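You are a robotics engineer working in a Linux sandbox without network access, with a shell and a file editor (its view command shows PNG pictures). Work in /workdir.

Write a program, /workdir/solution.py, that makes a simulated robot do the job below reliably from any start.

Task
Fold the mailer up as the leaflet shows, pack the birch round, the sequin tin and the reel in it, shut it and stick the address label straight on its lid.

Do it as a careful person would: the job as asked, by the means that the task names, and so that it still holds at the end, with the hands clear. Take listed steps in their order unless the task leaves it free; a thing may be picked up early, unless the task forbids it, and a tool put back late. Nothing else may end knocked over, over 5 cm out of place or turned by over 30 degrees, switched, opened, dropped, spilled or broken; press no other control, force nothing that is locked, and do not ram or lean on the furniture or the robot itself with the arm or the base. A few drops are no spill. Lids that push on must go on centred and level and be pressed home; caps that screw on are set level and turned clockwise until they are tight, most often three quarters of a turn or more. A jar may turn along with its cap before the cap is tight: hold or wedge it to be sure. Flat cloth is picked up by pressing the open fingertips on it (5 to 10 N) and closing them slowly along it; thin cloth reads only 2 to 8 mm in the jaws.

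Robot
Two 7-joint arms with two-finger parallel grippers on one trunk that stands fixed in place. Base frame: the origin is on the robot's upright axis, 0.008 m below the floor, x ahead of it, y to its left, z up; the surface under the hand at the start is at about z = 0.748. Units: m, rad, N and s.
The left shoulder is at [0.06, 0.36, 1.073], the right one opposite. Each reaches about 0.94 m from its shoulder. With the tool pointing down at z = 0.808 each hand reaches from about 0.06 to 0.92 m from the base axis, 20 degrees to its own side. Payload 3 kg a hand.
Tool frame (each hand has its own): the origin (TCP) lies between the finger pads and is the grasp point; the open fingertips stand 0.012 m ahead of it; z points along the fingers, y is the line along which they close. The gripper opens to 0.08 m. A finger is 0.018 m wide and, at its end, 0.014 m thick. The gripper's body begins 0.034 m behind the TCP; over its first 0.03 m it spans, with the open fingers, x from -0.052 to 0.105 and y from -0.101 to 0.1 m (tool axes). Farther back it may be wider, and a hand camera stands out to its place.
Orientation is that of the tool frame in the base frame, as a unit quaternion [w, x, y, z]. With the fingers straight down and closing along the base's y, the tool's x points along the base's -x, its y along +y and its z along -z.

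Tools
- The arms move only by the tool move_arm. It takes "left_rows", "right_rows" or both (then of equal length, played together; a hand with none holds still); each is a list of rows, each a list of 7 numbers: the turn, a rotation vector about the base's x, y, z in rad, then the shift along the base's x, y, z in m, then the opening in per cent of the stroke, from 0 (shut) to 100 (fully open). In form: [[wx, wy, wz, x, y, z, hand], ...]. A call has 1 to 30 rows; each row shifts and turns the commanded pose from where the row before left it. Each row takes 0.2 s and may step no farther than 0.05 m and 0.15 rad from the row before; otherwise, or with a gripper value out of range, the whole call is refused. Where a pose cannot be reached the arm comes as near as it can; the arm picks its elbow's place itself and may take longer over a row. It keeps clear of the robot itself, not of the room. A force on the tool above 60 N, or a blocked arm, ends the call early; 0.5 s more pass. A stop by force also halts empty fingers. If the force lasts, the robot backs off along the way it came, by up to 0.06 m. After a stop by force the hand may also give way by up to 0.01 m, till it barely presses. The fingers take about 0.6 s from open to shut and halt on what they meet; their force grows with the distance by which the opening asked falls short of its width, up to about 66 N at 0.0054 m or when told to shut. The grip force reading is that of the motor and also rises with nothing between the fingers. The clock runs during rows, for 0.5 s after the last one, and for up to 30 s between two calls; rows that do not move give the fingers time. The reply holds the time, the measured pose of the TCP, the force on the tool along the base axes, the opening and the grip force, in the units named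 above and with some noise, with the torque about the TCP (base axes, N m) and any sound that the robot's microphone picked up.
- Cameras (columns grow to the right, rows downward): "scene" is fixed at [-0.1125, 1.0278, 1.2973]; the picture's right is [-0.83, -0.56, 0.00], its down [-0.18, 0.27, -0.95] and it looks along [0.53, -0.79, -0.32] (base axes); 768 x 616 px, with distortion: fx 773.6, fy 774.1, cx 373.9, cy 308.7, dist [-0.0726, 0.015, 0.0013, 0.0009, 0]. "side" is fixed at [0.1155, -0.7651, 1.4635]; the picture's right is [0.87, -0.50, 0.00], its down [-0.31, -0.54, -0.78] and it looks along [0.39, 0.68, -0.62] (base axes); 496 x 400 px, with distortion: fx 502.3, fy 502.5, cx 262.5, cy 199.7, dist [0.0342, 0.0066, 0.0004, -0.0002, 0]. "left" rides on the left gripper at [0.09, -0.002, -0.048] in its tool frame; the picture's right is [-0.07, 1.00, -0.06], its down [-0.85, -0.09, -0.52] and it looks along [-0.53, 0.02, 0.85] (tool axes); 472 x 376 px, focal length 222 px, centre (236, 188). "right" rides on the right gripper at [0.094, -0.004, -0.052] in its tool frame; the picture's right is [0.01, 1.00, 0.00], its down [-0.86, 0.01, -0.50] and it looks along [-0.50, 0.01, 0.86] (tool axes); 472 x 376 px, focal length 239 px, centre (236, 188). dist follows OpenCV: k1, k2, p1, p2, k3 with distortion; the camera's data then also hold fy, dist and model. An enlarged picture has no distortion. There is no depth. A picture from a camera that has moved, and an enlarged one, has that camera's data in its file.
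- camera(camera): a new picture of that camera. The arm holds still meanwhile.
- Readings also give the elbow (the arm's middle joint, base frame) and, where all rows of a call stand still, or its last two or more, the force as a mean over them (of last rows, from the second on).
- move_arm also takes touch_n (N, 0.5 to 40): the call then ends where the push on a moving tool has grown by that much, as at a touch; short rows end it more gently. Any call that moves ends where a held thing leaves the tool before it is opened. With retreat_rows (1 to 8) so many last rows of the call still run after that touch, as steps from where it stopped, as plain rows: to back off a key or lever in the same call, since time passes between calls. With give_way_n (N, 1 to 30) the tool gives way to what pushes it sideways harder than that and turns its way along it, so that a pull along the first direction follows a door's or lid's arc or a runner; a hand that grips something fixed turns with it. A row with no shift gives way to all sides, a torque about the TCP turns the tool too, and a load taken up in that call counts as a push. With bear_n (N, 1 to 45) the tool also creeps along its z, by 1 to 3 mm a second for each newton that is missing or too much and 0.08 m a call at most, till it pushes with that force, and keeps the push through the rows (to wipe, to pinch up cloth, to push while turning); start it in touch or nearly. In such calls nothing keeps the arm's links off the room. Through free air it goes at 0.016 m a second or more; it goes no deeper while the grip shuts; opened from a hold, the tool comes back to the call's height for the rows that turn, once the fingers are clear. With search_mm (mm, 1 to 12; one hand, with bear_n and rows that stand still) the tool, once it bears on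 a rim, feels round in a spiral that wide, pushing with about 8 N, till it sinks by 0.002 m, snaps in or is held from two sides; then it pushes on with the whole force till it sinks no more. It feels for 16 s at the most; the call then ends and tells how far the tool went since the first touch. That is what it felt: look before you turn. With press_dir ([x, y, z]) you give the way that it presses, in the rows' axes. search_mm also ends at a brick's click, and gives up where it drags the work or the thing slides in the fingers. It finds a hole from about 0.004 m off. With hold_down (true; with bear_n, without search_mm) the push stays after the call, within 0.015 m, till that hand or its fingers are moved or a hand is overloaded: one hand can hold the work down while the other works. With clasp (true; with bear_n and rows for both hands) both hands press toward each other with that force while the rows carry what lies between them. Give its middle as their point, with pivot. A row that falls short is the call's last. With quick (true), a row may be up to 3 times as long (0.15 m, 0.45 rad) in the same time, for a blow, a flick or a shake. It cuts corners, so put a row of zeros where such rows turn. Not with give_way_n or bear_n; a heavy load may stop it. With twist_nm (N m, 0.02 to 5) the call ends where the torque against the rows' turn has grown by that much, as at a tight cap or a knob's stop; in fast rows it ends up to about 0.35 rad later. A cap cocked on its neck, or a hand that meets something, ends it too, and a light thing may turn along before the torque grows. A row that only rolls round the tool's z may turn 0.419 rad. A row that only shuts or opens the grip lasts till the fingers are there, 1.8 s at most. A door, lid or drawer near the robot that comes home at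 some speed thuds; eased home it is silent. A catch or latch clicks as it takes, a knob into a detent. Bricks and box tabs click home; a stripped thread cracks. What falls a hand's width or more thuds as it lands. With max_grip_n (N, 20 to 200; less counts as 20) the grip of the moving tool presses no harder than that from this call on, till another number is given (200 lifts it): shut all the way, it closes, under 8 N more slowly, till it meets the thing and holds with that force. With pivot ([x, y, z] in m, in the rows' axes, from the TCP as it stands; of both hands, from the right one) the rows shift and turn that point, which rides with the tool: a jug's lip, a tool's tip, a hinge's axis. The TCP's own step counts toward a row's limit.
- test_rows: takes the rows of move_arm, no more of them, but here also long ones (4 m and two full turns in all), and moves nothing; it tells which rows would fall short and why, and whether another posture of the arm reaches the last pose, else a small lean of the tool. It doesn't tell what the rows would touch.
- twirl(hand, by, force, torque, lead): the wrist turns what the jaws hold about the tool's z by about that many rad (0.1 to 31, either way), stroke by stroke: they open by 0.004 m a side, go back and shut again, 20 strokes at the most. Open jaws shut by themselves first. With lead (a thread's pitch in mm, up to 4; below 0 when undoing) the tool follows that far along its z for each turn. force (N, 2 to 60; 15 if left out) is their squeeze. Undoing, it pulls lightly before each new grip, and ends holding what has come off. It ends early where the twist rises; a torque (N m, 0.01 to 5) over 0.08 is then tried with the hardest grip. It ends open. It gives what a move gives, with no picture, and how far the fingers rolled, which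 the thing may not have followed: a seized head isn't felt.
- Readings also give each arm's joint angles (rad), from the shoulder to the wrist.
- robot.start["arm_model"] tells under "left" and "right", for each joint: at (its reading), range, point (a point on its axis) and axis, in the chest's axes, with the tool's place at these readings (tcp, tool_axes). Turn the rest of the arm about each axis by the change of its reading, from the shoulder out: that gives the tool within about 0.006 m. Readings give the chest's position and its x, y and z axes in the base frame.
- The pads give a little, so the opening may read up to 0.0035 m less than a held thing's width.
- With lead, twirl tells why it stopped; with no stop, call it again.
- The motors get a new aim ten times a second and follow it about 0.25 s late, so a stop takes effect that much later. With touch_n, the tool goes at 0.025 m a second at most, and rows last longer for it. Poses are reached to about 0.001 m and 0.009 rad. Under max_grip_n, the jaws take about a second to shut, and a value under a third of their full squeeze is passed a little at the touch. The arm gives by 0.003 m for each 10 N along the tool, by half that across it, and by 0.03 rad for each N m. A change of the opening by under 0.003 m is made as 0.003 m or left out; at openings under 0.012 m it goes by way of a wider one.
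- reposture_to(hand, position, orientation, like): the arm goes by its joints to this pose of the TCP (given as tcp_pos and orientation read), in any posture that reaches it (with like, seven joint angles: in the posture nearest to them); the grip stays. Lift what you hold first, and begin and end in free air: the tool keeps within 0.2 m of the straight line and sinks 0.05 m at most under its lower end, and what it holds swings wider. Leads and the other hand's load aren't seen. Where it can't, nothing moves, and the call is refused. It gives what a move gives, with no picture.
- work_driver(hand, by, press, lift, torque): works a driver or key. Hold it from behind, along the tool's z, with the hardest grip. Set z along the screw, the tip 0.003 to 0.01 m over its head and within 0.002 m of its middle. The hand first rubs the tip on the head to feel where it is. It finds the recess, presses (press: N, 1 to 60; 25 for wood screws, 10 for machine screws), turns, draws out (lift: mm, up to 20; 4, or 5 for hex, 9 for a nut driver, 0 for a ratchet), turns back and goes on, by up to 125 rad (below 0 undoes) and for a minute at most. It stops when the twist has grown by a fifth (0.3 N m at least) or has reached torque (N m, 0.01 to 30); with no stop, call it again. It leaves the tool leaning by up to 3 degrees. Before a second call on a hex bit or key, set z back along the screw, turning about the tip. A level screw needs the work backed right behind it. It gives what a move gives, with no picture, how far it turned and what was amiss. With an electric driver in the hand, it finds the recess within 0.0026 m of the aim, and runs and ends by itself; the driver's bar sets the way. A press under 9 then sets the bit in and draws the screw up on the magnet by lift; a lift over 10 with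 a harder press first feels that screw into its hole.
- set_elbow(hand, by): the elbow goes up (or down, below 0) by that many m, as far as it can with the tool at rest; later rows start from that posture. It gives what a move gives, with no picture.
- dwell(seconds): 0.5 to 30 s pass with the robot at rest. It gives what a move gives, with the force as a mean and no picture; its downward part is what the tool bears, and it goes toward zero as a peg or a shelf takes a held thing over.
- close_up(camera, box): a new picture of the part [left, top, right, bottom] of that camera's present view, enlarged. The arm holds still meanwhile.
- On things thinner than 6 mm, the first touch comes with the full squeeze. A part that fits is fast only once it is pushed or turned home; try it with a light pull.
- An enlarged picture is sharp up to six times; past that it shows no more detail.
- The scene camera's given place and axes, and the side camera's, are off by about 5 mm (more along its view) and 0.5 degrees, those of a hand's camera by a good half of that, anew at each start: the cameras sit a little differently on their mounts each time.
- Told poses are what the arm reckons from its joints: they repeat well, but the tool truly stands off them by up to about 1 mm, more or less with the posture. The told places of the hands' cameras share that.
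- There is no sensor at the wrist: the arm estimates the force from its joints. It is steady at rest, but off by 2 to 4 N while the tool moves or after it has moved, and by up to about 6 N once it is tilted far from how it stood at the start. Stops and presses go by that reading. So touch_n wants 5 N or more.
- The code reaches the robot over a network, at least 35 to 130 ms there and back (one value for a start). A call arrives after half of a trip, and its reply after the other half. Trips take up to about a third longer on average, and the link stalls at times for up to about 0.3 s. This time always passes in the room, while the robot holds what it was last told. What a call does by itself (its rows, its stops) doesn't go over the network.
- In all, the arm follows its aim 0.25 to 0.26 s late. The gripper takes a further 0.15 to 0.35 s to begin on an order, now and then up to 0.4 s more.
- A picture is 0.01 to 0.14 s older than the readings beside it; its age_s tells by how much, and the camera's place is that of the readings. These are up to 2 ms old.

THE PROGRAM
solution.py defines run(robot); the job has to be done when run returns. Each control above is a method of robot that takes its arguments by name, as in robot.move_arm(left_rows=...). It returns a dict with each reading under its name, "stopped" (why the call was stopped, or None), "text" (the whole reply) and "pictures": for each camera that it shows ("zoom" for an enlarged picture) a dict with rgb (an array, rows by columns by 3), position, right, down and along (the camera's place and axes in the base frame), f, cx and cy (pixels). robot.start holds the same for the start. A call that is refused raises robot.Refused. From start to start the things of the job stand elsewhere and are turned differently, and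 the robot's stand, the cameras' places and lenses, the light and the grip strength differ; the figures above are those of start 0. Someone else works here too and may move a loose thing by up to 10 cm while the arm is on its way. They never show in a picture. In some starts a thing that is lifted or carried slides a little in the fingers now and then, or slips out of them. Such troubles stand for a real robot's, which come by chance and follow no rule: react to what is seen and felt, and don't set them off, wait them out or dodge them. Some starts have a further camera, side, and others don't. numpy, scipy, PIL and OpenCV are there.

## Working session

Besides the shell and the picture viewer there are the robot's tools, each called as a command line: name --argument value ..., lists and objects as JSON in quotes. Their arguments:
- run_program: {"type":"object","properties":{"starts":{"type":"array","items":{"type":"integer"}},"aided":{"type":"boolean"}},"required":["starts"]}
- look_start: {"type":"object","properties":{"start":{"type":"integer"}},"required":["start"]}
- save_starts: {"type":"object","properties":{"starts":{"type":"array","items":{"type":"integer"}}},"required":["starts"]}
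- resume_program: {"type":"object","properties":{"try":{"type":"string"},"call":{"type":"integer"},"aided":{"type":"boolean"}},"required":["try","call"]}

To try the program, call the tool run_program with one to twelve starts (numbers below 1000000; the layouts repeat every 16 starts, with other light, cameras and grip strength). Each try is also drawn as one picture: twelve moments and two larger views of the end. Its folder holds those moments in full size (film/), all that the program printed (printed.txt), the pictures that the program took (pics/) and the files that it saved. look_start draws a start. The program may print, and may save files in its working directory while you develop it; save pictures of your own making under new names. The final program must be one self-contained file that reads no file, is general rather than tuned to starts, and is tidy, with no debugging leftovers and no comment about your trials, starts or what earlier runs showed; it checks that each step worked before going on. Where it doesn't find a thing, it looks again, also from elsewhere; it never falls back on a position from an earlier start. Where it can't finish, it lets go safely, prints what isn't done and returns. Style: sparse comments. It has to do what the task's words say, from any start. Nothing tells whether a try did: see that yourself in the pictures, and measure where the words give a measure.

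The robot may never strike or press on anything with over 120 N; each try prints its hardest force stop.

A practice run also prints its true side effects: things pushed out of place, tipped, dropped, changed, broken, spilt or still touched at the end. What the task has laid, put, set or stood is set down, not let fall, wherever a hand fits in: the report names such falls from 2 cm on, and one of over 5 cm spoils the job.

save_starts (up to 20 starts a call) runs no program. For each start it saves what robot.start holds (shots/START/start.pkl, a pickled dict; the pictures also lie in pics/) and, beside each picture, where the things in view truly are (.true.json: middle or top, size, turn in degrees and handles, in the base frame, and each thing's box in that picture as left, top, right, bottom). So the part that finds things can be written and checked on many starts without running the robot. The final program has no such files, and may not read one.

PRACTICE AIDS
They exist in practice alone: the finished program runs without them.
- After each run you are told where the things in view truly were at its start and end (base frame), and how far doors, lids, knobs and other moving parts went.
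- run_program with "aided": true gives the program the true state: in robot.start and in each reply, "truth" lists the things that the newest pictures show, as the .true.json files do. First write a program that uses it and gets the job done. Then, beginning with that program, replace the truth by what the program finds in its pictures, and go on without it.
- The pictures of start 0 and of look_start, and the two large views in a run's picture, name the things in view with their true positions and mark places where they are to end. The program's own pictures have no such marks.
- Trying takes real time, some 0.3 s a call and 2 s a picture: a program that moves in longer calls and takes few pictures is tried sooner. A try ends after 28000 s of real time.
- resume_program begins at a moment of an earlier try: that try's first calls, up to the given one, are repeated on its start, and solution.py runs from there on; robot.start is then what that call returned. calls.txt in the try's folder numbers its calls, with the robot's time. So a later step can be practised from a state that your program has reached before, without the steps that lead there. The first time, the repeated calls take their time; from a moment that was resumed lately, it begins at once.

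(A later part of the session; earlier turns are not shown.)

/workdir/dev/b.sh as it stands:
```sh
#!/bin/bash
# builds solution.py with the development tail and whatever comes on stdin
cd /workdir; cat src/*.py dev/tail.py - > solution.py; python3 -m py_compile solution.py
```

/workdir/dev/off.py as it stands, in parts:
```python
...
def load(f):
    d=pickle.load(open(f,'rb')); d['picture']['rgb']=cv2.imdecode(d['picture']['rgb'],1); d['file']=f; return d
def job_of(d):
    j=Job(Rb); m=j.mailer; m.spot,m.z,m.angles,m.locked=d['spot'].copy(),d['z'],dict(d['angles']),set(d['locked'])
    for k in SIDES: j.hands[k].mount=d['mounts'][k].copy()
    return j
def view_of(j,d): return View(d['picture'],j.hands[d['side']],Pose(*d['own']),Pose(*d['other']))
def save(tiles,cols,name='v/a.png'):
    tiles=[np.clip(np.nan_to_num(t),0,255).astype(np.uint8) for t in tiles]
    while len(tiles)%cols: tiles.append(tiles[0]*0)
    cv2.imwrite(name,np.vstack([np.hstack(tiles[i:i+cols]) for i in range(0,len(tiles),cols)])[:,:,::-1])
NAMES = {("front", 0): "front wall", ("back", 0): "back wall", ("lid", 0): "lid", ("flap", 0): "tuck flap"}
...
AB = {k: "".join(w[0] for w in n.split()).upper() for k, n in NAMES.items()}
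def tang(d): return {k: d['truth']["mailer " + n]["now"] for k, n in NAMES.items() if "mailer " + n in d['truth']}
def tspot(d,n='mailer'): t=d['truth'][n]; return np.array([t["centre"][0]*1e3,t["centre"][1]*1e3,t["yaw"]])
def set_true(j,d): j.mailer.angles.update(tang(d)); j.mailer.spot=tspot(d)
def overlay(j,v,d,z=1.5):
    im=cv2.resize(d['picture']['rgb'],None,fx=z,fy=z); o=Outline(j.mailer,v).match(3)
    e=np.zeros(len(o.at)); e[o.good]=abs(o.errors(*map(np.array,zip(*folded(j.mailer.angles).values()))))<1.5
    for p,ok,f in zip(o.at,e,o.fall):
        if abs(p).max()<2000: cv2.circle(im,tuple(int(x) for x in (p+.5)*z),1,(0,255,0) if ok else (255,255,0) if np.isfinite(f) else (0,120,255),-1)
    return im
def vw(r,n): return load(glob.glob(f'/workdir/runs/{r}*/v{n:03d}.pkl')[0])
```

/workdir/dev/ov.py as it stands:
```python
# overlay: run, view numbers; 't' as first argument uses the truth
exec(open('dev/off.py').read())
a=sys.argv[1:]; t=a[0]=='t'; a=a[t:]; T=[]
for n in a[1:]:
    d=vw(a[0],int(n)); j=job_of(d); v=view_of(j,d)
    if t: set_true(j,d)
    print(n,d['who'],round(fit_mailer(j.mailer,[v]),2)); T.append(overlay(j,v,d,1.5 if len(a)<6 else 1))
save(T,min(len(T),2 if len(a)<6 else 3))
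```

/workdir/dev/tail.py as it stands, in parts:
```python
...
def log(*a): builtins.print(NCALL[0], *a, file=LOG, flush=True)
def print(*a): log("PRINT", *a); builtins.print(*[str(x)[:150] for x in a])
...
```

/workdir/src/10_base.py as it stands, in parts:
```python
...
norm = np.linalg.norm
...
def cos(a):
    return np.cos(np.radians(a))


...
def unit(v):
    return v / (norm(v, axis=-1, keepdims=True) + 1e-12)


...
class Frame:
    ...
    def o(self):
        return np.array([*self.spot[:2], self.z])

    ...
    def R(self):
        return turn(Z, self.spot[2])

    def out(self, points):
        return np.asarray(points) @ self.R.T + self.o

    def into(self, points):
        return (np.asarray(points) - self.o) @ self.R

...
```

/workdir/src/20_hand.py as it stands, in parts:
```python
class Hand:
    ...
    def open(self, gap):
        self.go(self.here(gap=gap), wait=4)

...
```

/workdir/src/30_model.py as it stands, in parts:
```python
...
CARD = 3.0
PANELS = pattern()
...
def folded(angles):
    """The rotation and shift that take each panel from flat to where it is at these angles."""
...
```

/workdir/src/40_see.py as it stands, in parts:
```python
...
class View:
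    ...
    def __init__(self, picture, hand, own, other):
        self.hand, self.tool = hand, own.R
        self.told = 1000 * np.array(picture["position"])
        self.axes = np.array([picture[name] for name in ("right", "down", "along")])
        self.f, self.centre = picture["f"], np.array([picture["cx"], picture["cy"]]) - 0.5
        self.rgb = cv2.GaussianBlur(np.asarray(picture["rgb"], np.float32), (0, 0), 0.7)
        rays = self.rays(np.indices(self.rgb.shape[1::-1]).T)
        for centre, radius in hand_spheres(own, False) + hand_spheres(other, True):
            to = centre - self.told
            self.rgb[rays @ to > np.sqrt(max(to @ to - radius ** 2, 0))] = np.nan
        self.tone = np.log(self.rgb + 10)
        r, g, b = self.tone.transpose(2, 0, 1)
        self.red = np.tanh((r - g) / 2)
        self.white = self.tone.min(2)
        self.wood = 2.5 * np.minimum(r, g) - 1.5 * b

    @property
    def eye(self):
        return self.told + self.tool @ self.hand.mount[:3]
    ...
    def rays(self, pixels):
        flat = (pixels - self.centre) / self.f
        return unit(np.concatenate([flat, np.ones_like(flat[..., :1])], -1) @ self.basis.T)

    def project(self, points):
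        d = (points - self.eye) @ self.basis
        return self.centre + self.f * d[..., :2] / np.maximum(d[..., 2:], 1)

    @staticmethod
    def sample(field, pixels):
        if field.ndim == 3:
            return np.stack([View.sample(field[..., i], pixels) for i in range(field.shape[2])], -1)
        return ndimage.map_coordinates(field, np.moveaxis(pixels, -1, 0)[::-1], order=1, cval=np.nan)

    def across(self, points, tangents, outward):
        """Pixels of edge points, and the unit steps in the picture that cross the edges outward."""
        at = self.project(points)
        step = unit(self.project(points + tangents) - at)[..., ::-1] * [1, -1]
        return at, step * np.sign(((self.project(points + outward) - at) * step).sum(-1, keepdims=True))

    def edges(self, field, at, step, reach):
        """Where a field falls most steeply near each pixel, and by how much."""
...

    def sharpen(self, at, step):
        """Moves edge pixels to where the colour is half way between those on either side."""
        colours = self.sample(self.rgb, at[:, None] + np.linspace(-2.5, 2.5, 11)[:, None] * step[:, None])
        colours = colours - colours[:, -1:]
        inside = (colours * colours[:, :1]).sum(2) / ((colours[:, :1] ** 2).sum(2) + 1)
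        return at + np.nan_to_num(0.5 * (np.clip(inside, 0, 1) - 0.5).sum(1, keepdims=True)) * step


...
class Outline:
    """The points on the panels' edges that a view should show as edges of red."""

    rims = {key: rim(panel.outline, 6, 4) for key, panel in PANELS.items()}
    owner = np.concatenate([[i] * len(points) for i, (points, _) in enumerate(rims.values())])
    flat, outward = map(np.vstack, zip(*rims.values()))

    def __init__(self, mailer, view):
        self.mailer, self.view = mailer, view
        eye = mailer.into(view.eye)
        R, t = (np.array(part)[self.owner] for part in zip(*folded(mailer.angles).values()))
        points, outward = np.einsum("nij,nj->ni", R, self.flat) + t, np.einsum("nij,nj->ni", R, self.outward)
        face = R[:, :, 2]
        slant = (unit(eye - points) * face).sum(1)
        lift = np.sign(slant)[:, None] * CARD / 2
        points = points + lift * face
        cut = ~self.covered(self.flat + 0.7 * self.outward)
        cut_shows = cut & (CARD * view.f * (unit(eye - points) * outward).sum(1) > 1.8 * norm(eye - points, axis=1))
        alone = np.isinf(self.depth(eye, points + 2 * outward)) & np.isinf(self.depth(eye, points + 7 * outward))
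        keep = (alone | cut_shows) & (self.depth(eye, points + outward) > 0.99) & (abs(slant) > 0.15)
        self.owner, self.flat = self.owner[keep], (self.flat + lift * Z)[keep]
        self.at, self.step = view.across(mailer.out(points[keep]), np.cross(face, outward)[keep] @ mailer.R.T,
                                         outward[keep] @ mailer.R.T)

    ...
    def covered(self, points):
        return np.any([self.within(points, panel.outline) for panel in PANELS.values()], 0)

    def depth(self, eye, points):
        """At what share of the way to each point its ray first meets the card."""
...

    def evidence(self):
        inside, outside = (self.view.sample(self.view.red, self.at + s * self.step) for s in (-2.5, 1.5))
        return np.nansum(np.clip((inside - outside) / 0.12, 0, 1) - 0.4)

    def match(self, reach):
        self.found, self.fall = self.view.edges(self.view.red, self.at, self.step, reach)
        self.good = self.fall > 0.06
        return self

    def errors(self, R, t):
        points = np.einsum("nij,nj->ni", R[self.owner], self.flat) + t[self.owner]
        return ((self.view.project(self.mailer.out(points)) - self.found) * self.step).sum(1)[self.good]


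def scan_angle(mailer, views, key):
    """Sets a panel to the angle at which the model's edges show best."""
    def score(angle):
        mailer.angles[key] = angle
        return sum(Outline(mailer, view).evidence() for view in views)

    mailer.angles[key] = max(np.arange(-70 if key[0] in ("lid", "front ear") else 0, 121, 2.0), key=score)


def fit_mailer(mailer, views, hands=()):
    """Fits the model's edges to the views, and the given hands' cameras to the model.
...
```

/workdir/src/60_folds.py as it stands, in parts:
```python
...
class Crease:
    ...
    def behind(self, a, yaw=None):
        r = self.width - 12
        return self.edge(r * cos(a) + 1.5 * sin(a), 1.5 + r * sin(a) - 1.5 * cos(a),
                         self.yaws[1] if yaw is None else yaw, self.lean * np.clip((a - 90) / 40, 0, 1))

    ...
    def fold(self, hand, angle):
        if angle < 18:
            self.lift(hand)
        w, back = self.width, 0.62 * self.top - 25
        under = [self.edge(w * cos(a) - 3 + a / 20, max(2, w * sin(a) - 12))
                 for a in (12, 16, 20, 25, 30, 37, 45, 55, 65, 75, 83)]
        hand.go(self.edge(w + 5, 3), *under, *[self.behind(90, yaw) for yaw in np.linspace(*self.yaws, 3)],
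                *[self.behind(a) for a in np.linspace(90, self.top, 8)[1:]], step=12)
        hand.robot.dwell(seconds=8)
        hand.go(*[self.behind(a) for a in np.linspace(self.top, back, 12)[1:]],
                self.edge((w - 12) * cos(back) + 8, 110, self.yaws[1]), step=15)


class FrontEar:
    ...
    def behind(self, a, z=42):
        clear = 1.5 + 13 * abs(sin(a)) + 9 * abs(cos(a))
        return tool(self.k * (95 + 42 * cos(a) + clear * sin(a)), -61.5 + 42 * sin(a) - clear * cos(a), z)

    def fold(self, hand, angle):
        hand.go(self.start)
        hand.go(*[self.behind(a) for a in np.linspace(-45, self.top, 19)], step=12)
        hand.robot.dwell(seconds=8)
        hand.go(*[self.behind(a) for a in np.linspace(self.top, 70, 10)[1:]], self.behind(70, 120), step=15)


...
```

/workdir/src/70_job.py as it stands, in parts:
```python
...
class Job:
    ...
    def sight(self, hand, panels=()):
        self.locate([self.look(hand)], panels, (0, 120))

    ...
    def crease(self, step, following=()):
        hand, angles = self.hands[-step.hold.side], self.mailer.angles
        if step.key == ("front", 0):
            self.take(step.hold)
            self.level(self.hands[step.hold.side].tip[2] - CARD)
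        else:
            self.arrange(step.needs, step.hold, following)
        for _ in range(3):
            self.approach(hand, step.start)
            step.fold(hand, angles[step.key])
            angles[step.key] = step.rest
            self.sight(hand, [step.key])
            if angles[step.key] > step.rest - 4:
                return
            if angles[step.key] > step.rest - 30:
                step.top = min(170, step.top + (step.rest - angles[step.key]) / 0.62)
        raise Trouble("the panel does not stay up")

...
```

View /workdir/v/a.png

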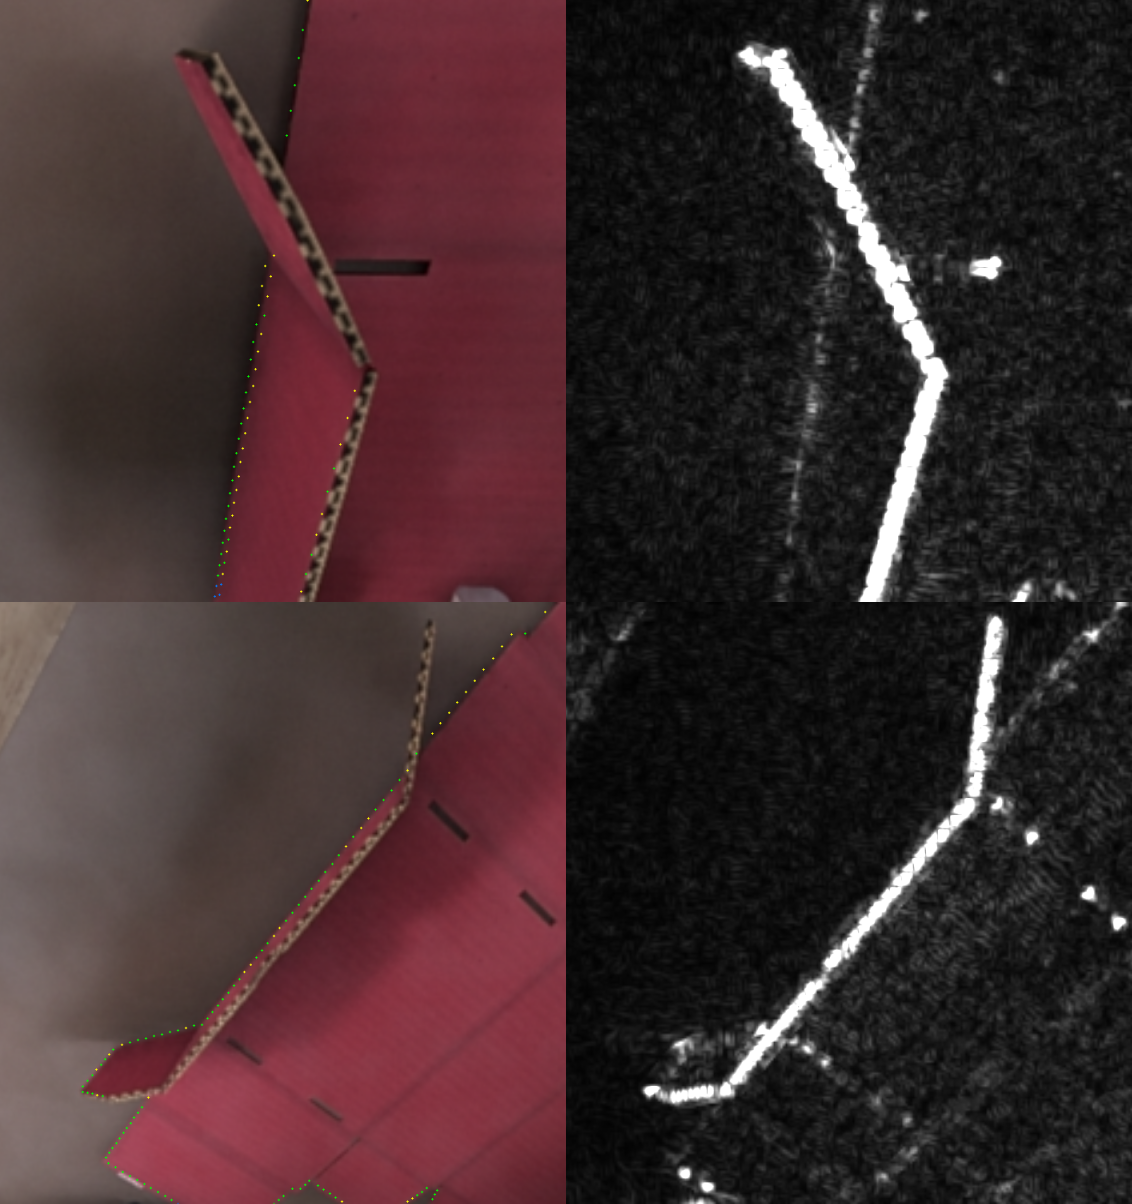

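```bash
cd /workdir && python3 - <<'EOF'
s=open('src/40_see.py').read()
s=s.replace("""        self.wood = 2.5 * np.minimum(r, g) - 1.5 * b
""","""        self.wood = 2.5 * np.minimum(r, g) - 1.5 * b
        rough = np.sqrt(abs(cv2.cornerMinEigenVal(np.nan_to_num(g), 3)))
        self.flutes = cv2.GaussianBlur(rough + 0 * g, (0, 0), 1.2) - 2 * np.median(rough)
""")
s=s.replace('''    def sharpen(self, at, step):''','''    def ridges(self, at, step, reach):
        """Where corrugation shows most near each pixel, and how strongly."""
        s = np.arange(-reach, reach + 0.1, 0.5)
        profile = self.sample(self.flutes, at[:, None] + s[:, None] * step[:, None])
        i = (profile * (1 - 0.3 * (s / reach) ** 2)).argmax(1)
        return at + s[i, None] * step, 3 * profile[np.arange(len(at)), i] * (abs(s[i]) < reach)

    def sharpen(self, at, step):''')
a=s.index('        face = R[:, :, 2]\n'); b=s.index('    @staticmethod\n    def within')
s=s[:a]+'''        face, sight, scale = R[:, :, 2], unit(eye - points), view.f / norm(eye - points, axis=1)
        slant = (sight * face).sum(1)
        cut = (sight * outward).sum(1) * ~self.covered(self.flat + 0.7 * self.outward)
        fluted = (cut > 0.7) & (points[:, 2] > 10)
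        lift = (np.sign(slant) * ~fluted)[:, None] * CARD / 2
        points = points + lift * face
        alone = np.isinf(self.depth(eye, points + 2 * outward)) & np.isinf(self.depth(eye, points + 7 * outward))
        keep = fluted | (alone | (CARD * cut * scale > 1.8)) & (abs(slant) > 0.15)
        keep &= self.depth(eye, points + np.where(fluted, 1, -2)[:, None] * outward) > 0.99
        self.owner, self.flat, self.fluted = self.owner[keep], (self.flat + lift * Z)[keep], fluted[keep]
        self.slack = np.maximum(1, scale[keep])
        self.at, self.step = view.across(mailer.out(points[keep]), np.cross(face, outward)[keep] @ mailer.R.T,
                                         outward[keep] @ mailer.R.T)

'''+s[b:]
s=s.replace('''    """The points on the panels' edges that a view should show as edges of red."""''','''    """The points on the panels' edges that a view should show, as edges of red or as cut corrugation."""''')
a=s.index('    def evidence(self):'); b=s.index('def scan_angle')
s=s[:a]+'''    def evidence(self):
        inside, outside = (self.view.sample(self.view.red, self.at + s * self.step) for s in (-2.5, 1.5))
        strength = np.where(self.fluted, 3 * self.view.sample(self.view.flutes, self.at), inside - outside)
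        return np.nansum(np.tanh(np.maximum(strength, 0) / 0.12) - 0.3)

    def match(self, reach):
        self.found, self.fall = self.view.edges(self.view.red, self.at, self.step, reach)
        some, step = self.fluted, self.step * self.slack[:, None]
        self.found[some], self.fall[some] = self.view.ridges(self.at[some], step[some], reach)
        self.good = self.fall > 0.06
        return self

    def errors(self, R, t):
        points = np.einsum("nij,nj->ni", R[self.owner], self.flat) + t[self.owner]
        return (((self.view.project(self.mailer.out(points)) - self.found) * self.step).sum(1) / self.slack)[self.good]


'''+s[b:]
open('src/40_see.py','w').write(s)
EOF
cat > /tmp/a.py <<'EOF'
exec(open('dev/off.py').read())
T=[]
for n in (35,45,55,58,71,65):
    d=vw('056',n); j=job_of(d); v=view_of(j,d); m=j.mailer
    ks=[('front',0),('front ear',-1),('front ear',1)]
    if n>35:
        m.angles.update(zip(ks,(90,0,0)))
        for k in ks: scan_angle(m,[v],k)
    print(n,round(fit_mailer(m,[v]),2),m.spot-tspot(d),[(round(m.angles[k]),tang(d).get(k)) for k in ks]); T.append(overlay(j,v,d,1))
save(T,3)
EOF
python3 /tmp/a.py
```

```text
35 0.59 [-0.3 -0.5  0.2] [(0, -0.0), (0, -0.0), (0, 0.0)]
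45 0.34 [ 0.5 -4.6 -0.2] [(119, 91.9), (-36, -33.0), (-70, -33.0)]
55 0.74 [ 1.1 -0.8 -0.3] [(118, 91.9), (-68, -33.0), (-45, -33.0)]
58 0.75 [ 0.6 -1.  -0.3] [(119, 91.9), (-43, -33.0), (-70, -33.0)]
71 0.78 [-0.2 -1.2 -0.2] [(94, 94.0), (-36, -36.7), (-70, -36.7)]
65 0.48 [ 0.6 -1.6 -0.2] [(109, 91.9), (-39, -33.0), (-48, -33.0)]
```

```bash
cd /workdir && cat > /tmp/b.py <<'EOF'
exec(open('dev/off.py').read())
for n in (45,55):
    d=vw('056',n); j=job_of(d); v=view_of(j,d); m=j.mailer
    for a in (86,88,90,92,94,96,100,110,120):
        m.angles['front',0]=a; o=Outline(m,v)
        inside, outside = (v.sample(v.red, o.at + s * o.step) for s in (-2.5, 1.5))
        st=np.where(o.fluted, 3 * v.sample(v.flutes, o.at), inside - outside)
        print(n,a,round(o.evidence()),[(AB.get(k,'FL'),int(f),int(np.isfinite(st[s]).sum()),round(float(np.nanmean(st[s])),2)) for i,k in enumerate(PANELS) if k[0][:2] in('fr','fl') for f in (0,1) for s in [(o.owner==i)&(o.fluted==f)] if np.isfinite(st[s]).any() and k[0]!='flap'])
EOF
python3 /tmp/b.py
```

```text
45 86 -5 [('FW', 0, 6, 0.0), ('FW', 1, 7, -0.01), ('LFE', 0, 1, 0.03), ('LFE', 1, 11, 0.06)]
45 88 -2 [('FW', 0, 20, 0.06), ('FW', 1, 7, -0.01), ('LFE', 0, 1, 0.05), ('LFE', 1, 11, 0.07)]
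45 90 -1 [('FW', 0, 27, 0.07), ('FW', 1, 6, -0.01), ('LFE', 1, 11, 0.04)]
45 92 1 [('FW', 0, 29, 0.07), ('FW', 1, 5, 0.03), ('LFE', 1, 11, 0.05)]
45 94 10 [('FW', 0, 31, 0.13), ('FW', 1, 4, 0.6), ('LFE', 1, 11, 0.03)]
45 96 4 [('FW', 0, 33, 0.07), ('FW', 1, 3, 0.23), ('LFE', 1, 11, -0.01)]
45 100 -2 [('FW', 0, 37, 0.05), ('FW', 1, 1, -0.01), ('LFE', 1, 11, 0.05)]
45 110 -1 [('FW', 0, 34, 0.07), ('LFE', 0, 11, -0.0)]
45 120 17 [('FL', 0, 22, 0.22), ('FW', 0, 26, 0.1), ('LFE', 0, 11, 0.0)]
55 86 81 [('FW', 1, 32, -0.01), ('LFE', 1, 11, 0.06)]
55 88 104 [('FL', 0, 33, 0.19), ('FW', 1, 32, 0.01), ('LFE', 1, 11, 0.06), ('RFE', 1, 1, 0.17)]
55 90 92 [('FW', 1, 32, 0.04), ('LFE', 1, 11, 0.07), ('RFE', 1, 1, 0.15)]
55 92 109 [('FW', 1, 32, 0.16), ('LFE', 1, 11, 0.07)]
55 94 110 [('FW', 1, 32, 0.29), ('LFE', 1, 11, 0.05)]
55 96 106 [('FW', 1, 32, 0.21), ('LFE', 1, 11, 0.02)]
55 100 97 [('FW', 0, 32, 0.13), ('FW', 1, 32, 0.02), ('LFE', 0, 1, 0.01), ('LFE', 1, 11, -0.0), ('RFE', 0, 2, 0.02)]
55 110 95 [('FW', 0, 32, 0.13), ('FW', 1, 27, 0.0), ('LFE', 1, 11, -0.0)]
55 120 120 [('FL', 0, 33, 0.19), ('FW', 0, 33, 0.13), ('FW', 1, 14, 0.0), ('LFE', 0, 5, 0.0), ('LFE', 1, 6, 0.03)]
```

```bash
cd /workdir && python3 - <<'EOF'
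s=open('src/40_see.py').read()
s=s.replace('''        cut = (sight * outward).sum(1) * ~self.covered(self.flat + 0.7 * self.outward)
        fluted = (cut > 0.7) & (points[:, 2] > 10)
''','''        cut = ~self.covered(self.flat + 0.7 * self.outward)
        facing = cut * (sight * outward).sum(1)
        fluted = (facing > 0.6) & (points[:, 2] > 10)
''')
s=s.replace("(CARD * cut * scale > 1.8)","(CARD * facing * scale > 1.8)")
s=s.replace("np.where(fluted, 1, -2)[:, None] * outward) > 0.99","np.where(fluted, 1, -4)[:, None] * outward) > 0.995")
s=s.replace("        self.slack = np.maximum(1, scale[keep])\n","        self.cut, self.slack = cut[keep], np.maximum(1, scale[keep])\n")
s=s.replace("np.maximum(strength, 0) / 0.12","np.maximum(strength[self.cut], 0) / 0.12")
open('src/40_see.py','w').write(s)
EOF
python3 /tmp/a.py; cat > /tmp/c.py <<'EOF'
exec(open('dev/off.py').read())
for n in (35,58):
    d=vw('056',n); j=job_of(d); m=j.mailer; set_true(j,d); m.z=742
    for k in [('front',0),('front ear',1)]:
        t=d['truth']['mailer '+NAMES[k]]; R,tt=folded(m.angles)[k]; o=PANELS[k].outline
        print(k,t['now'],m.into(np.array(t['centre'])*1e3),R@(o.min(0)+o.max(0))/2+tt,t['size'])
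EOF
python3 /tmp/c.py
```

```text
35 0.59 [-0.3 -0.5  0.2] [(0, -0.0), (0, -0.0), (0, 0.0)]
45 0.81 [ 0.6 -1.1 -0.1] [(91, 91.9), (-32, -33.0), (-70, -33.0)]
55 0.9 [ 1.2 -0.8 -0.3] [(92, 91.9), (-33, -33.0), (-32, -33.0)]
58 0.91 [ 0.7 -0.9 -0.3] [(91, 91.9), (-32, -33.0), (-34, -33.0)]
71 0.74 [-0.2 -0.2 -0.2] [(93, 94.0), (-37, -36.7), (-70, -36.7)]
65 0.78 [ 0.9  0.1 -0.1] [(91, 91.9), (-33, -33.0), (-34, -33.0)]Traceback (most recent call last):
  File "/tmp/c.py", line 6, in <module>
    print(k,t['now'],m.into(np.array(t['centre'])*1e3),R@(o.min(0)+o.max(0))/2+tt,t['size'])
                                                                                  ~^^^^^^^^
KeyError: 'size'
```

```bash
cd /workdir && python3 - <<'EOF'
s=open('src/40_see.py').read()
s=s.replace('''        return sum(Outline(mailer, view).evidence() for view in views)

    mailer.angles[key] = max(''','''        return sum(Outline(mailer, view).evidence() for view in views) - abs(angle - expected) / 40

    expected = mailer.angles[key]
    mailer.angles[key] = max(''')
open('src/40_see.py','w').write(s)
s=open('src/60_folds.py').read()
s=s.replace("cos(back) + 8, 110, self.yaws[1])","cos(back) + 8, 140, self.yaws[1])").replace("self.behind(70, 120)","self.behind(70, 140)")
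open('src/60_folds.py','w').write(s)
s=open('src/70_job.py').read()
s=s.replace('''            self.sight(hand, [step.key])
''','''            self.sight(hand, [key for key, panel in PANELS.items() if step.key in (key, panel.parent)])
''')
open('src/70_job.py','w').write(s)
EOF
dev/b.sh </dev/null
cat > dev/l.sh <<'EOF'
#!/bin/bash
# short view of a log: l.sh RUN [from [to]]; V=1 shows the moves too
f=$(ls -d /workdir/runs/$1* | head -1)/log.txt
awk -v a=${2:-0} -v b=${3:-99999} '($1+0>=a && $1+0<=b) || $1+0==0' $f | if [ -z "$V" ]; then grep -v '^[0-9]* \. .*t0  *q \[' | sed -E 's/^([0-9]+) \. ([a-z_]+) ([lr])\[.*\]t([0-9]+) /\1 \2 \3 t\4 /; s/ t0 / /'; else cat; fi | if [ -z "$Q" ]; then sed 's/ *q \[.*//'; else cat; fi | tr -s ' ' | sed 's/\[ /[/g'
EOF
chmod +x dev/l.sh
```

```text
(no output)
```

run_program --starts '[10]' --aided true

```text
start 10: the program ran to its end; ended at 798 s after 293 calls; force stops 0; side effects: none; picture: runs/057_start10/film.png
truly, at the start (base frame, m): mailer middle [0.479, -0.068, 0.743], turned -87.0 degrees; birch round middle [0.449, 0.339, 0.758], turned 166.0 degrees; mailer inside top [0.483, -0.068, 0.745], turned -87.0 degrees; sequin tin middle [0.525, 0.308, 0.758], turned 34.0 degrees; reel middle [0.572, 0.235, 0.759], turned 80.0 degrees; address label middle [0.481, -0.391, 0.817], turned -106.0 degrees; mailer right outer wall middle [0.486, -0.201, 0.743], turned to 0.0 degrees (shut 90.0, open 0.0); mailer right wall top middle [0.489, -0.238, 0.743], turned to 0.0 degrees (shut 90.0, open 0.0); mailer right inner wall middle [0.491, -0.276, 0.743], turned to 0.0 degrees (shut 90.0, open 0.0); mailer right back ear middle [0.58, -0.185, 0.743], turned to 0.0 degrees (shut 90.0, open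 0.0); label feeder middle [0.506, -0.399, 0.779], turned -106.0 degrees; mailer right front ear middle [0.391, -0.196, 0.743], turned to -0.0 degrees (shut 90.0, open 0.0); mailer back wall middle [0.575, -0.062, 0.743], turned to -0.0 degrees (shut 90.0, open 0.0); mailer right lid wing middle [0.676, -0.169, 0.743], turned to 0.0 degrees (shut 90.0, open 0.0); goods board middle [0.512, 0.303, 0.746], turned -132.0 degrees; mailer front wall middle [0.383, -0.073, 0.743], turned to 0.0 degrees (shut 90.0, open 0.0)
truly, at the end (base frame, m): mailer middle [0.401, -0.019, 0.743], turned -95.0 degrees; birch round middle [0.449, 0.339, 0.758], turned 166.0 degrees; mailer inside top [0.405, -0.02, 0.745], turned -95.0 degrees; sequin tin middle [0.525, 0.308, 0.758], turned 34.0 degrees; reel middle [0.572, 0.235, 0.759], turned 80.0 degrees; address label middle [0.481, -0.391, 0.817], turned -106.0 degrees; label feeder middle [0.506, -0.399, 0.779], turned -106.0 degrees; mailer right inner wall middle [0.384, -0.217, 0.768], turned to 43.0 degrees (shut 90.0, open 0.0); goods board middle [0.512, 0.303, 0.746], turned -132.0 degrees; mailer left inner wall middle [0.419, 0.188, 0.744], turned to -0.0 degrees (shut 90.0, open 0.0); mailer right wall top middle [0.386, -0.19, 0.744], turned to 1.7 degrees (shut 90.0, open 0.0); mailer left wall top middle [0.416, 0.151, 0.744], turned to -0.0 degrees (shut 90.0, open 0.0); mailer left front ear middle [0.335, 0.105, 0.776], turned to -34.3 degrees (shut 90.0, open 0.0); mailer right outer wall middle [0.39, -0.152, 0.743], turned to 0.4 degrees (shut 90.0, open 0.0); mailer left outer wall middle [0.413, 0.113, 0.743], turned to 0.3 degrees (shut 90.0, open 0.0); mailer right front ear middle [0.359, -0.114, 0.776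], turned to 84.1 degrees (shut 90.0, open 0.0)
truly, parts that move: mailer right outer wall turns from 90 (shut) to 0 (open) degrees: 0 at the start, 0 to 5.7 on the way, 0.4 at the end; mailer right wall top turns from 90 (shut) to 0 (open) degrees: 0 at the start, 0 to 13.5 on the way, 1.7 at the end; mailer right inner wall turns from 90 (shut) to 0 (open) degrees: 0 at the start, 0 to 76.4 on the way, 43 at the end; mailer right back ear turns from 90 (shut) to 0 (open) degrees: 0 at the start, 0 to 168.5 on the way, 101.4 at the end; mailer right front ear turns from 90 (shut) to 0 (open) degrees: -0 at the start, -63.2 to 142.2 on the way, 84.1 at the end; mailer back wall turns from 90 (shut) to 0 (open) degrees: -0 at the start, -0 to 0.3 on the way, -0 at the end; mailer right lid wing turns from 90 (shut) to 0 (open) degrees: 0 at the start, 0 to 156 on the way, 92.6 at the end; mailer front wall turns from 90 (shut) to 0 (open) degrees: 0 at the start, 0 to 156.5 on the way, 90 at the end
creasing the back ear: the panel does not stay up
creasing the back ear: the panel does not stay up
creasing the back ear: it found no way there; nothing moved
creasing the back ear: it found no way there; nothing moved
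Gave up at creasing the back ear. Not done: fold the mailer, pack the goods, shut the lid, stick the label on.
```

```bash
cd /workdir && dev/l.sh 057 44 270
```

```text
0 == finding the things cpu 0
44 fold l FW=92 LFE=-34 RFE=-34
45 fit 0.84 err [-0.2 -1.2 -0.1] RFE:0/-34
45 spot [450. -70. -65.] 0.29 
45 spot [430. -50. -120.] 0.25 
45 == creasing the flap cpu 10
45 spot [430. -50. -120.] 0.25 
45 way 17 3.33
45 way 17 3.33
50 fit 0.81 err [-0.1 -1.3 -0.2] RFE:0/-34
54 slide l FW=90
58 fit 0.80 err [-0.1 -0.8 0.5] 
63 fit 0.78 err [1.1 -1. 0.4] 
68 lift r TF=39
69 lift r TF=19
70 fold r TF=143
72 fold r TF=85
73 fit 0.74 err [1.5 -0.8 -0.3] 
73 == creasing the wing cpu 14
73 spot [400. -20. -95.] 0.02 
73 way 11 0.03
73 way 11 0.03
78 fit 0.57 err [-0.8 -0.3 -0.2] RFE:0/-34
86 fit 0.73 err [0.5 -0.1 -0. ] 
91 fit 0.79 err [-0.3 -0.3 0.1] 
96 lift r RLW=41
97 lift r RLW=20
98 fold r RLW=126
99 fold r RLW=156
101 fold r RLW=93
102 fit 0.56 err [1.4 0.1 -0. ] 
102 == creasing the back ear cpu 18
102 spot [401.4 -19.9 -95. ] 0.08 stay
104 fit 0.84 err [0. -0.3 0.3] 
109 lift r RBE=41
110 lift r RBE=20
111 fold r RBE=118
112 fold r RBE=145
114 fold r RBE=86
115 fit 0.73 err [0.6 -0.1 0.1] RBE:68/86
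117 fit 0.83 err [0.3 -0.2 0.3] RBE:68/86
119 fold r RBE=93
120 fold r RBE=167 RLW=100
122 fold r RBE=101 RLW=93
123 fit 0.75 err [0.8 0.2 0.1] RBE:74/101
125 fit 0.86 err [0.5 -0.3 0.3] RBE:74/101
128 fold r RBE=168 RLW=99
130 fold r RBE=101 RLW=93
131 fit 0.71 err [1.1 0.3 0. ] RBE:74/101
131 PRINT creasing the back ear: the panel does not stay up
144 fit 0.70 err [0.8 0. 0.1] RFE:0/-34 RBE:74/101
144 fit 0.77 err [0.7 0.5 -0. ] 
144 spot [400.7 -19.5 -95. ] 0.06 stay
147 fit 0.73 err [0.4 -0.5 0.1] 
152 fit 0.77 err [1.2 0.9 0.3] 
155 fold r RBE=168 RLW=100
157 fold r RBE=102 RLW=93
158 fit 0.81 err [1.5 0.4 0.1] RBE:72/102
160 fit 0.75 err [0.2 0.1 0.3] RBE:73/102
163 fold r RBE=168 RLW=98
165 fold r RBE=102 RLW=93
166 fit 0.82 err [-0. 0. 0.1] 
166 == creasing the inner cpu 42
166 spot [401. -20. -94.9] 0.01 stay
171 fit 0.66 err [-0.8 -0.5 -0.1] 
176 fit 0.84 err [0.2 0.3 0.1] 
181 lift r RWT=11 RIW=41
182 lift r RWT=2 RIW=20
183 fold r ROW=6 RWT=14 RIW=76
185 fold r RWT=2 RIW=43
186 fit 0.81 err [0.4 0.4 0.3] 
186 == creasing the front ear cpu 45
186 spot [400.4 -19.6 -94.7] 0.01 stay
187 travel r ROW=0
189 fit 0.77 err [1. -0.7 0.2] 
192 fold r t1 RFE=142
194 fold r RFE=84
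195 fit 0.70 err [1. 0.2 0.2] 
195 == creasing the wing cpu 49
195 spot [401. -19.8 -94.8] 0.01 stay
200 fit 0.68 err [1.1 0.6 -0.1] 
205 fit 0.70 err [1.2 -0.2 0. ] 
210 lift l LLW=42
211 lift l LLW=20
212 fold l LLW=124
213 fold l LLW=156
215 fold l LLW=93
216 fit 0.71 err [0.1 0.1 -0.1] 
216 == creasing the back ear cpu 52
216 spot [401.1 -19.9 -95.1] 0.01 stay
218 fit 0.86 err [-0.3 1. -0.2] 
223 lift l LBE=41
224 lift l LBE=20
225 fold l LBE=118
226 fold l LBE=144
228 fold l LBE=85
229 fit 0.69 err [-0.2 -0. -0.1] LBE:72/85
231 fit 0.70 err [-0.4 1.1 -0.2] LBE:74/85
233 fold l LBE=92
234 fold l LBE=167 LLW=98
236 fold l LBE=100 LLW=93
237 fit 0.74 err [0.1 -0.8 -0.1] LBE:76/100
239 fit 0.75 err [-0. 0.1 -0.2] LBE:77/100
242 fold l LBE=165 LLW=98
244 fold l LBE=100 LLW=93
245 fit 0.71 err [0.2 -0.7 -0.1] LBE:76/100
245 PRINT creasing the back ear: the panel does not stay up
258 fit 0.72 err [0.3 -0.1 -0. ] 
258 fit 0.76 err [0.1 -0.2 -0. ] 
258 spot [401.1 -19.2 -95. ] 0.01 stay
260 fit 0.70 err [0.7 0.8 -0.1] 
264 travel l left hand out of reach, approached as far as the arm can: row 6 (row 6: the arm would meet the other arm; short by 0.018 m and 0.0 rad)
264 PRINT creasing the back ear: it found no way there; nothing moved
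```

```bash
cd /workdir && python3 dev/ov.py t 057 73 102 115 186 195 229; V=1 Q=1 dev/l.sh 057 197 204;  V=1 Q=1 dev/l.sh 057 217 217; V=1 Q=1 dev/l.sh 057 259 264
```

```text
73 ['attempt', 'attempt', 'crease', 'sight'] 0.71
102 ['attempt', 'attempt', 'crease', 'sight'] 0.62
115 ['attempt', 'attempt', 'crease', 'sight'] 0.75
186 ['attempt', 'attempt', 'crease', 'sight'] 0.71
195 ['attempt', 'attempt', 'crease', 'sight'] 0.77
229 ['attempt', 'attempt', 'crease', 'sight'] 0.74
0 == finding the things cpu 0
197 . rise l[-60.9 -61.9 127.4] F[0 -1 2] w29.6 M[400 -20 -95]t0 q [-0.5 0. 1.3 2.7 -0. 0.5 -0.8]
198 . travel l[400.3 320.8 240.5] F[-1 0 2] w29.6 M[400 -20 -95]t0 q [-0.6 -0.7 0.8 2.8 0.6 1. -0.3]
199 . travel r[45.3 135.9 125.9] F[-1 0 -2] w79.6 M[400 -20 -95]t0 q [-0.4 0.5 0.9 2.2 -0.6 0.7 -0.5]
200 fit 0.68 err [1.1 0.6 -0.1] 
201 . approach r[44.9 134.7 124.8] F[0 0 -2] w79.6 M[400 -20 -95]t0 q [-0.4 0.5 0.9 2.2 -0.6 0.7 -0.5]
202 . take r[44.9 135. 8.9] F[-1 0 -1] w79.6 M[400 -20 -95]t0 q [-0.2 0.7 0.7 2.1 -0.9 0.6 -0.4]
203 . bear r[45.1 135.1 2.8] F[6 -8 24] w79.6 M[400 -20 -95]t0 q [-0.2 0.8 0.7 2.1 -0.9 0.6 -0.3]
204 . travel l[-165.4 201.7 125.8] F[0 -1 2] w0.0 M[400 -20 -95]t0 q [-0.4 0.6 0.8 2. -0.6 0.8 0.7]
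0 == finding the things cpu 0
217 . travel l[-170.1 88.9 124.4] F[1 -1 0] w0.0 M[401 -20 -95]t0 q [-0.6 0.4 1. 2.4 -0.5 0.6 0.7]
0 == finding the things cpu 0
259 . travel r[45.4 135. 124.9] F[0 1 -1] w79.6 M[401 -19 -95]t0 q [-1.7 -0.5 2.2 2.2 0.6 0.7 -1.4]
260 fit 0.70 err [0.7 0.8 -0.1] 
261 . approach r[45.2 134.8 124.8] F[1 2 -2] w79.6 M[401 -19 -95]t0 q [-1.7 -0.5 2.2 2.2 0.6 0.7 -1.4]
262 . take r[44.6 135. 9.2] F[-1 0 -1] w79.6 M[401 -19 -95]t0 q [-1.9 -0.7 2.5 2.1 0.9 0.6 -1.5]
263 . bear r[44.4 134.4 3.7] F[3 -9 25] w79.6 M[401 -19 -95]t0 q [-1.9 -0.8 2.5 2.1 0.9 0.6 -1.5]
264 . travel l[-184.7 77.7 134. ] F[1 0 2] w0.0 M[401 -19 -95]t0 left hand out of reach, approached as far as the arm can: row 6 (row 6: the arm would meet the other arm; short by 0.018 m and 0.0 rad) q [-1.6 -0.3 2.1 2.4 0.4 0.6 0. ]
264 PRINT creasing the back ear: it found no way there; nothing moved
```

View /workdir/v/a.png

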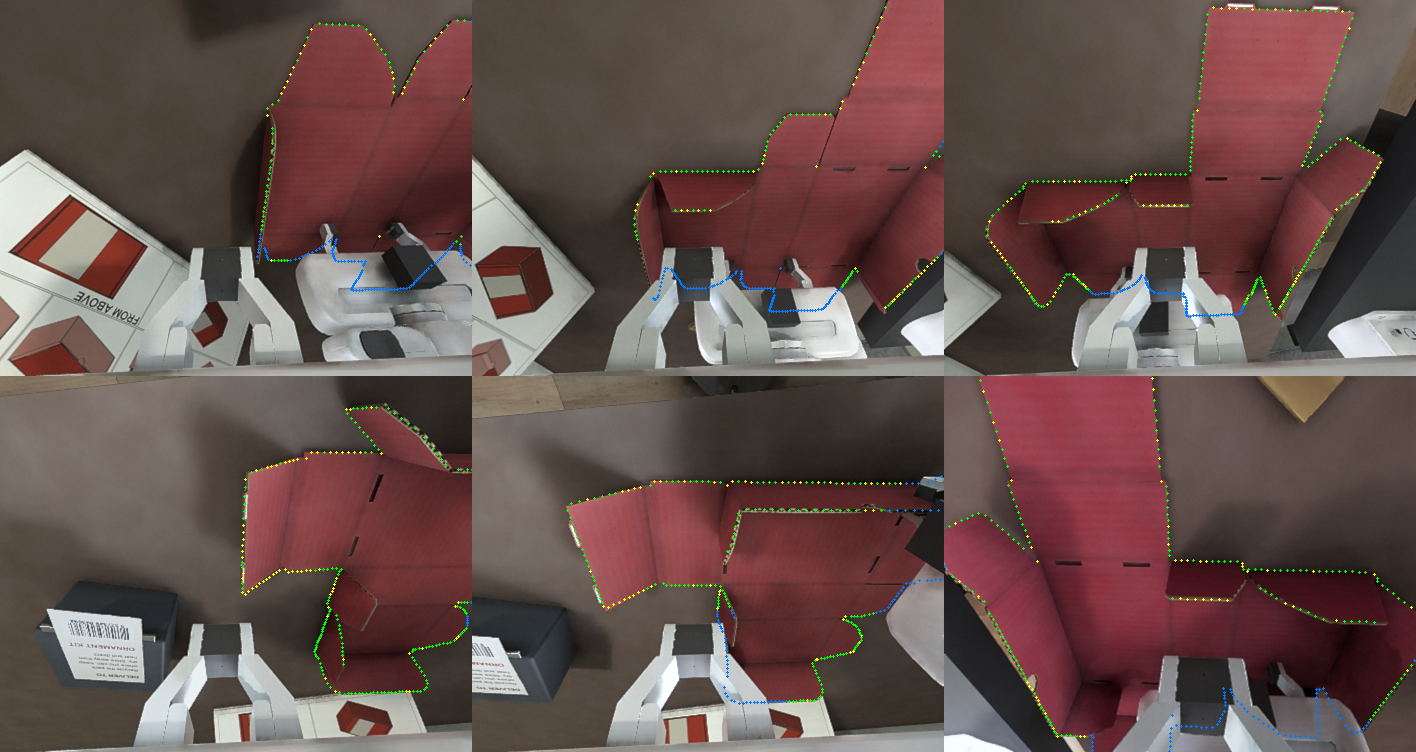

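```bash
cd /workdir && python3 - <<'EOF'
import pickle,numpy as np
s=pickle.load(open('shots/0/start.pkl','rb'))
for h in ('left','right'):
    m=s['arm_model'][h]; print(h,np.round(m['at'],2),np.round(m['range'],2).tolist(),np.round(m['axis'],2).tolist())
EOF
V=1 Q=1 dev/l.sh 057 1 28 | grep travel | sed 's/F.*t0//'; cat dev/kin.py | head -40
```

```text
left [-0.01 -0.17  0.06  2.44  0.01  0.87  0.05] [[-2.86, 2.86], [-1.73, 1.73], [-2.86, 2.86], [0.1, 3.04], [-2.86, 2.86], [-0.58, 3.12], [-3.65, 2.08]] [[0.0, 0.0, -1.0], [-0.01, 1.0, 0.0], [0.17, 0.0, -0.99], [0.06, 1.0, 0.01], [-0.76, 0.04, 0.65], [0.05, 1.0, -0.0], [-0.0, 0.0, 1.0]]
right [ 0.28  0.04  0.08  2.01 -0.    1.09  0.36] [[-2.86, 2.86], [-1.73, 1.73], [-2.86, 2.86], [0.1, 3.04], [-2.86, 2.86], [-0.58, 3.12], [-3.65, 2.08]] [[0.0, 0.0, 1.0], [-0.28, 0.96, 0.0], [0.04, 0.01, 1.0], [-0.35, 0.94, 0.0], [0.83, 0.31, -0.46], [-0.35, 0.94, -0.0], [0.0, -0.0, -1.0]]
1 . travel l[393.3 234.2 329.5]  q [0.2 -0.6 0.2 2.6 0.1 1.1 0.3]
3 . travel r[393. -216. 329.9]  q [0.3 -0.6 0.1 2.6 0.1 1.1 0.3]
5 . travel r[399.7 -409.5 239.6]  q [0. -0.5 -0.2 2.8 -0.1 0.9 -0.1]
6 . travel l[534.1 -84. 270.9]  q [0.3 0.4 0.5 1.7 -0.2 1.1 1.8]
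8 . travel l[535.4 -58.6 239.7]  q [0.2 0.4 0.6 1.8 -0.3 1. 0.5]
10 . travel l[552.5 -48.5 239.5]  q [-0. 0.5 0.9 1.8 -0.4 1.1 -0.8]
12 . travel l[399.4 270.8 239.6]  q [-0.4 -0.6 0.6 2.8 0.5 0.9 -0.1]
13 . travel r[534.3 -44.3 270.4]  q [0.2 0.1 0.4 2. -0.1 1. 1.5]
15 . travel r[535.4 -70.1 239.7]  q [0.2 0.1 0.4 2.1 -0.1 0.9 0.2]
17 . travel r[551.6 -78. 240.5]  q [0.1 0.2 0.5 2.1 -0.1 0.9 -1.2]
19 . travel r[477.3 -398.6 219.3]  q [-0.2 -0.2 0.1 2.6 0.1 0.8 -1.2]
21 . travel r[487.7 -391.1 180. ]  q [-0.3 -0.1 0.3 2.6 0.1 0.7 -0.1]
23 . travel r[399.8 -407.8 239.7]  q [-0.3 -0.6 0.2 2.8 0.1 0.9 -0.2]
24 . travel l[508.3 307.9 219.3]  q [-0.4 -0.2 0.5 2.5 0.1 0.8 -1. ]
26 . travel l[517.8 299.8 180.5]  q [-0.4 -0.1 0.6 2.5 0. 0.7 0.1]
28 . travel l[400.3 271.9 240. ]  q [-0.3 -0.6 0.6 2.8 0.4 0.9 -0. ]
import pickle,numpy as np
from scipy.spatial.transform import Rotation as Rot
_d=pickle.load(open('/workdir/shots/0/start.pkl','rb')); AM=_d['arm_model']; CH=np.array([0,0,1.073])
def rot(axis, deg): return Rot.from_rotvec(np.radians(deg) * np.eye(3)["xyz".index(axis)]).as_matrix()
def rv(a,t):
    K=np.array([[0,-a[2],a[1]],[a[2],0,-a[0]],[-a[1],a[0],0]]); return np.eye(3)+np.sin(t)*K+(1-np.cos(t))*K@K
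def fk(h,q):
    m=AM[h]; R=np.eye(3); t=np.zeros(3); A=[];Pn=[]
    for a,p,q0,qi in zip(m['axis'],m['point'],m['at'],q):
        a=np.array(a)/np.linalg.norm(a);p=np.array(p); A.append(R@a);Pn.append(R@p+t)
        r=rv(a,qi-q0); t=t+R@(p-r@p); R=R@r
    p=R@m['tcp']+t; A=np.array(A)
    J=np.vstack([np.cross(A,p-np.array(Pn)).T,A.T])
    return p+CH,R@np.array(m['tool_axes']).T,J,np.array(Pn)+CH
def ik(h,p,R,q,it=60):
    lo,hi=np.array(AM[h]['range']).T; q=np.array(q,float)
    for i in range(it):
        a,B,J,_=fk(h,q); e=np.r_[p-a,0.2*Rot.from_matrix(R@B.T).as_rotvec()]; J=J*np.r_[1,1,1,.2,.2,.2][:,None]
        if np.linalg.norm(e)<2e-4: break
        free=np.ones(7)
        for k in range(3):
            Jf=J*free; d=Jf.T@np.linalg.solve(Jf@Jf.T+1e-4*np.eye(6),e)
            bad=((q+d<lo)|(q+d>hi))&(free>0)
            if not bad.any(): break
            free[bad]=0
        q=np.clip(q+d*min(1,0.2/(np.abs(d).max()+1e-9)),lo,hi)
    return q,np.linalg.norm(e)
D0=np.array([[0,-1,0],[-1,0,0],[0,0,-1.]])
def pose(M,x,y,z,yaw=0,rx=0,ry=0):
    F=rot('z',M[2]); R=F@rot('x',rx)@rot('y',ry)@rot('z',yaw)@D0
    return np.array([M[0],M[1],.742])+F@np.array([x,y,z])/1e3-R[:,2]*.012,R
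def best(h,p,R,n=14):
    lo,hi=np.array(AM[h]['range']).T; out=[]; rng=np.random.default_rng(0)
    for i in range(n):
        q0=np.array([0,.4,0,2.1,0,.9,-.8])+rng.uniform(-1,1,7)*[.6,.2,.6,.3,2,.5,2.6]
        q,e=ik(h,p,R,q0)
        if e>1e-3: continue
        W=np.array([.3,1,1,.5,.3,.3,.3]); ref=np.array([0,.3,0,1.9,0,1.2,-.8])
        for k in range(25):
            J=fk(h,q)[2]; nv=np.linalg.svd(J)[2][-1]
```

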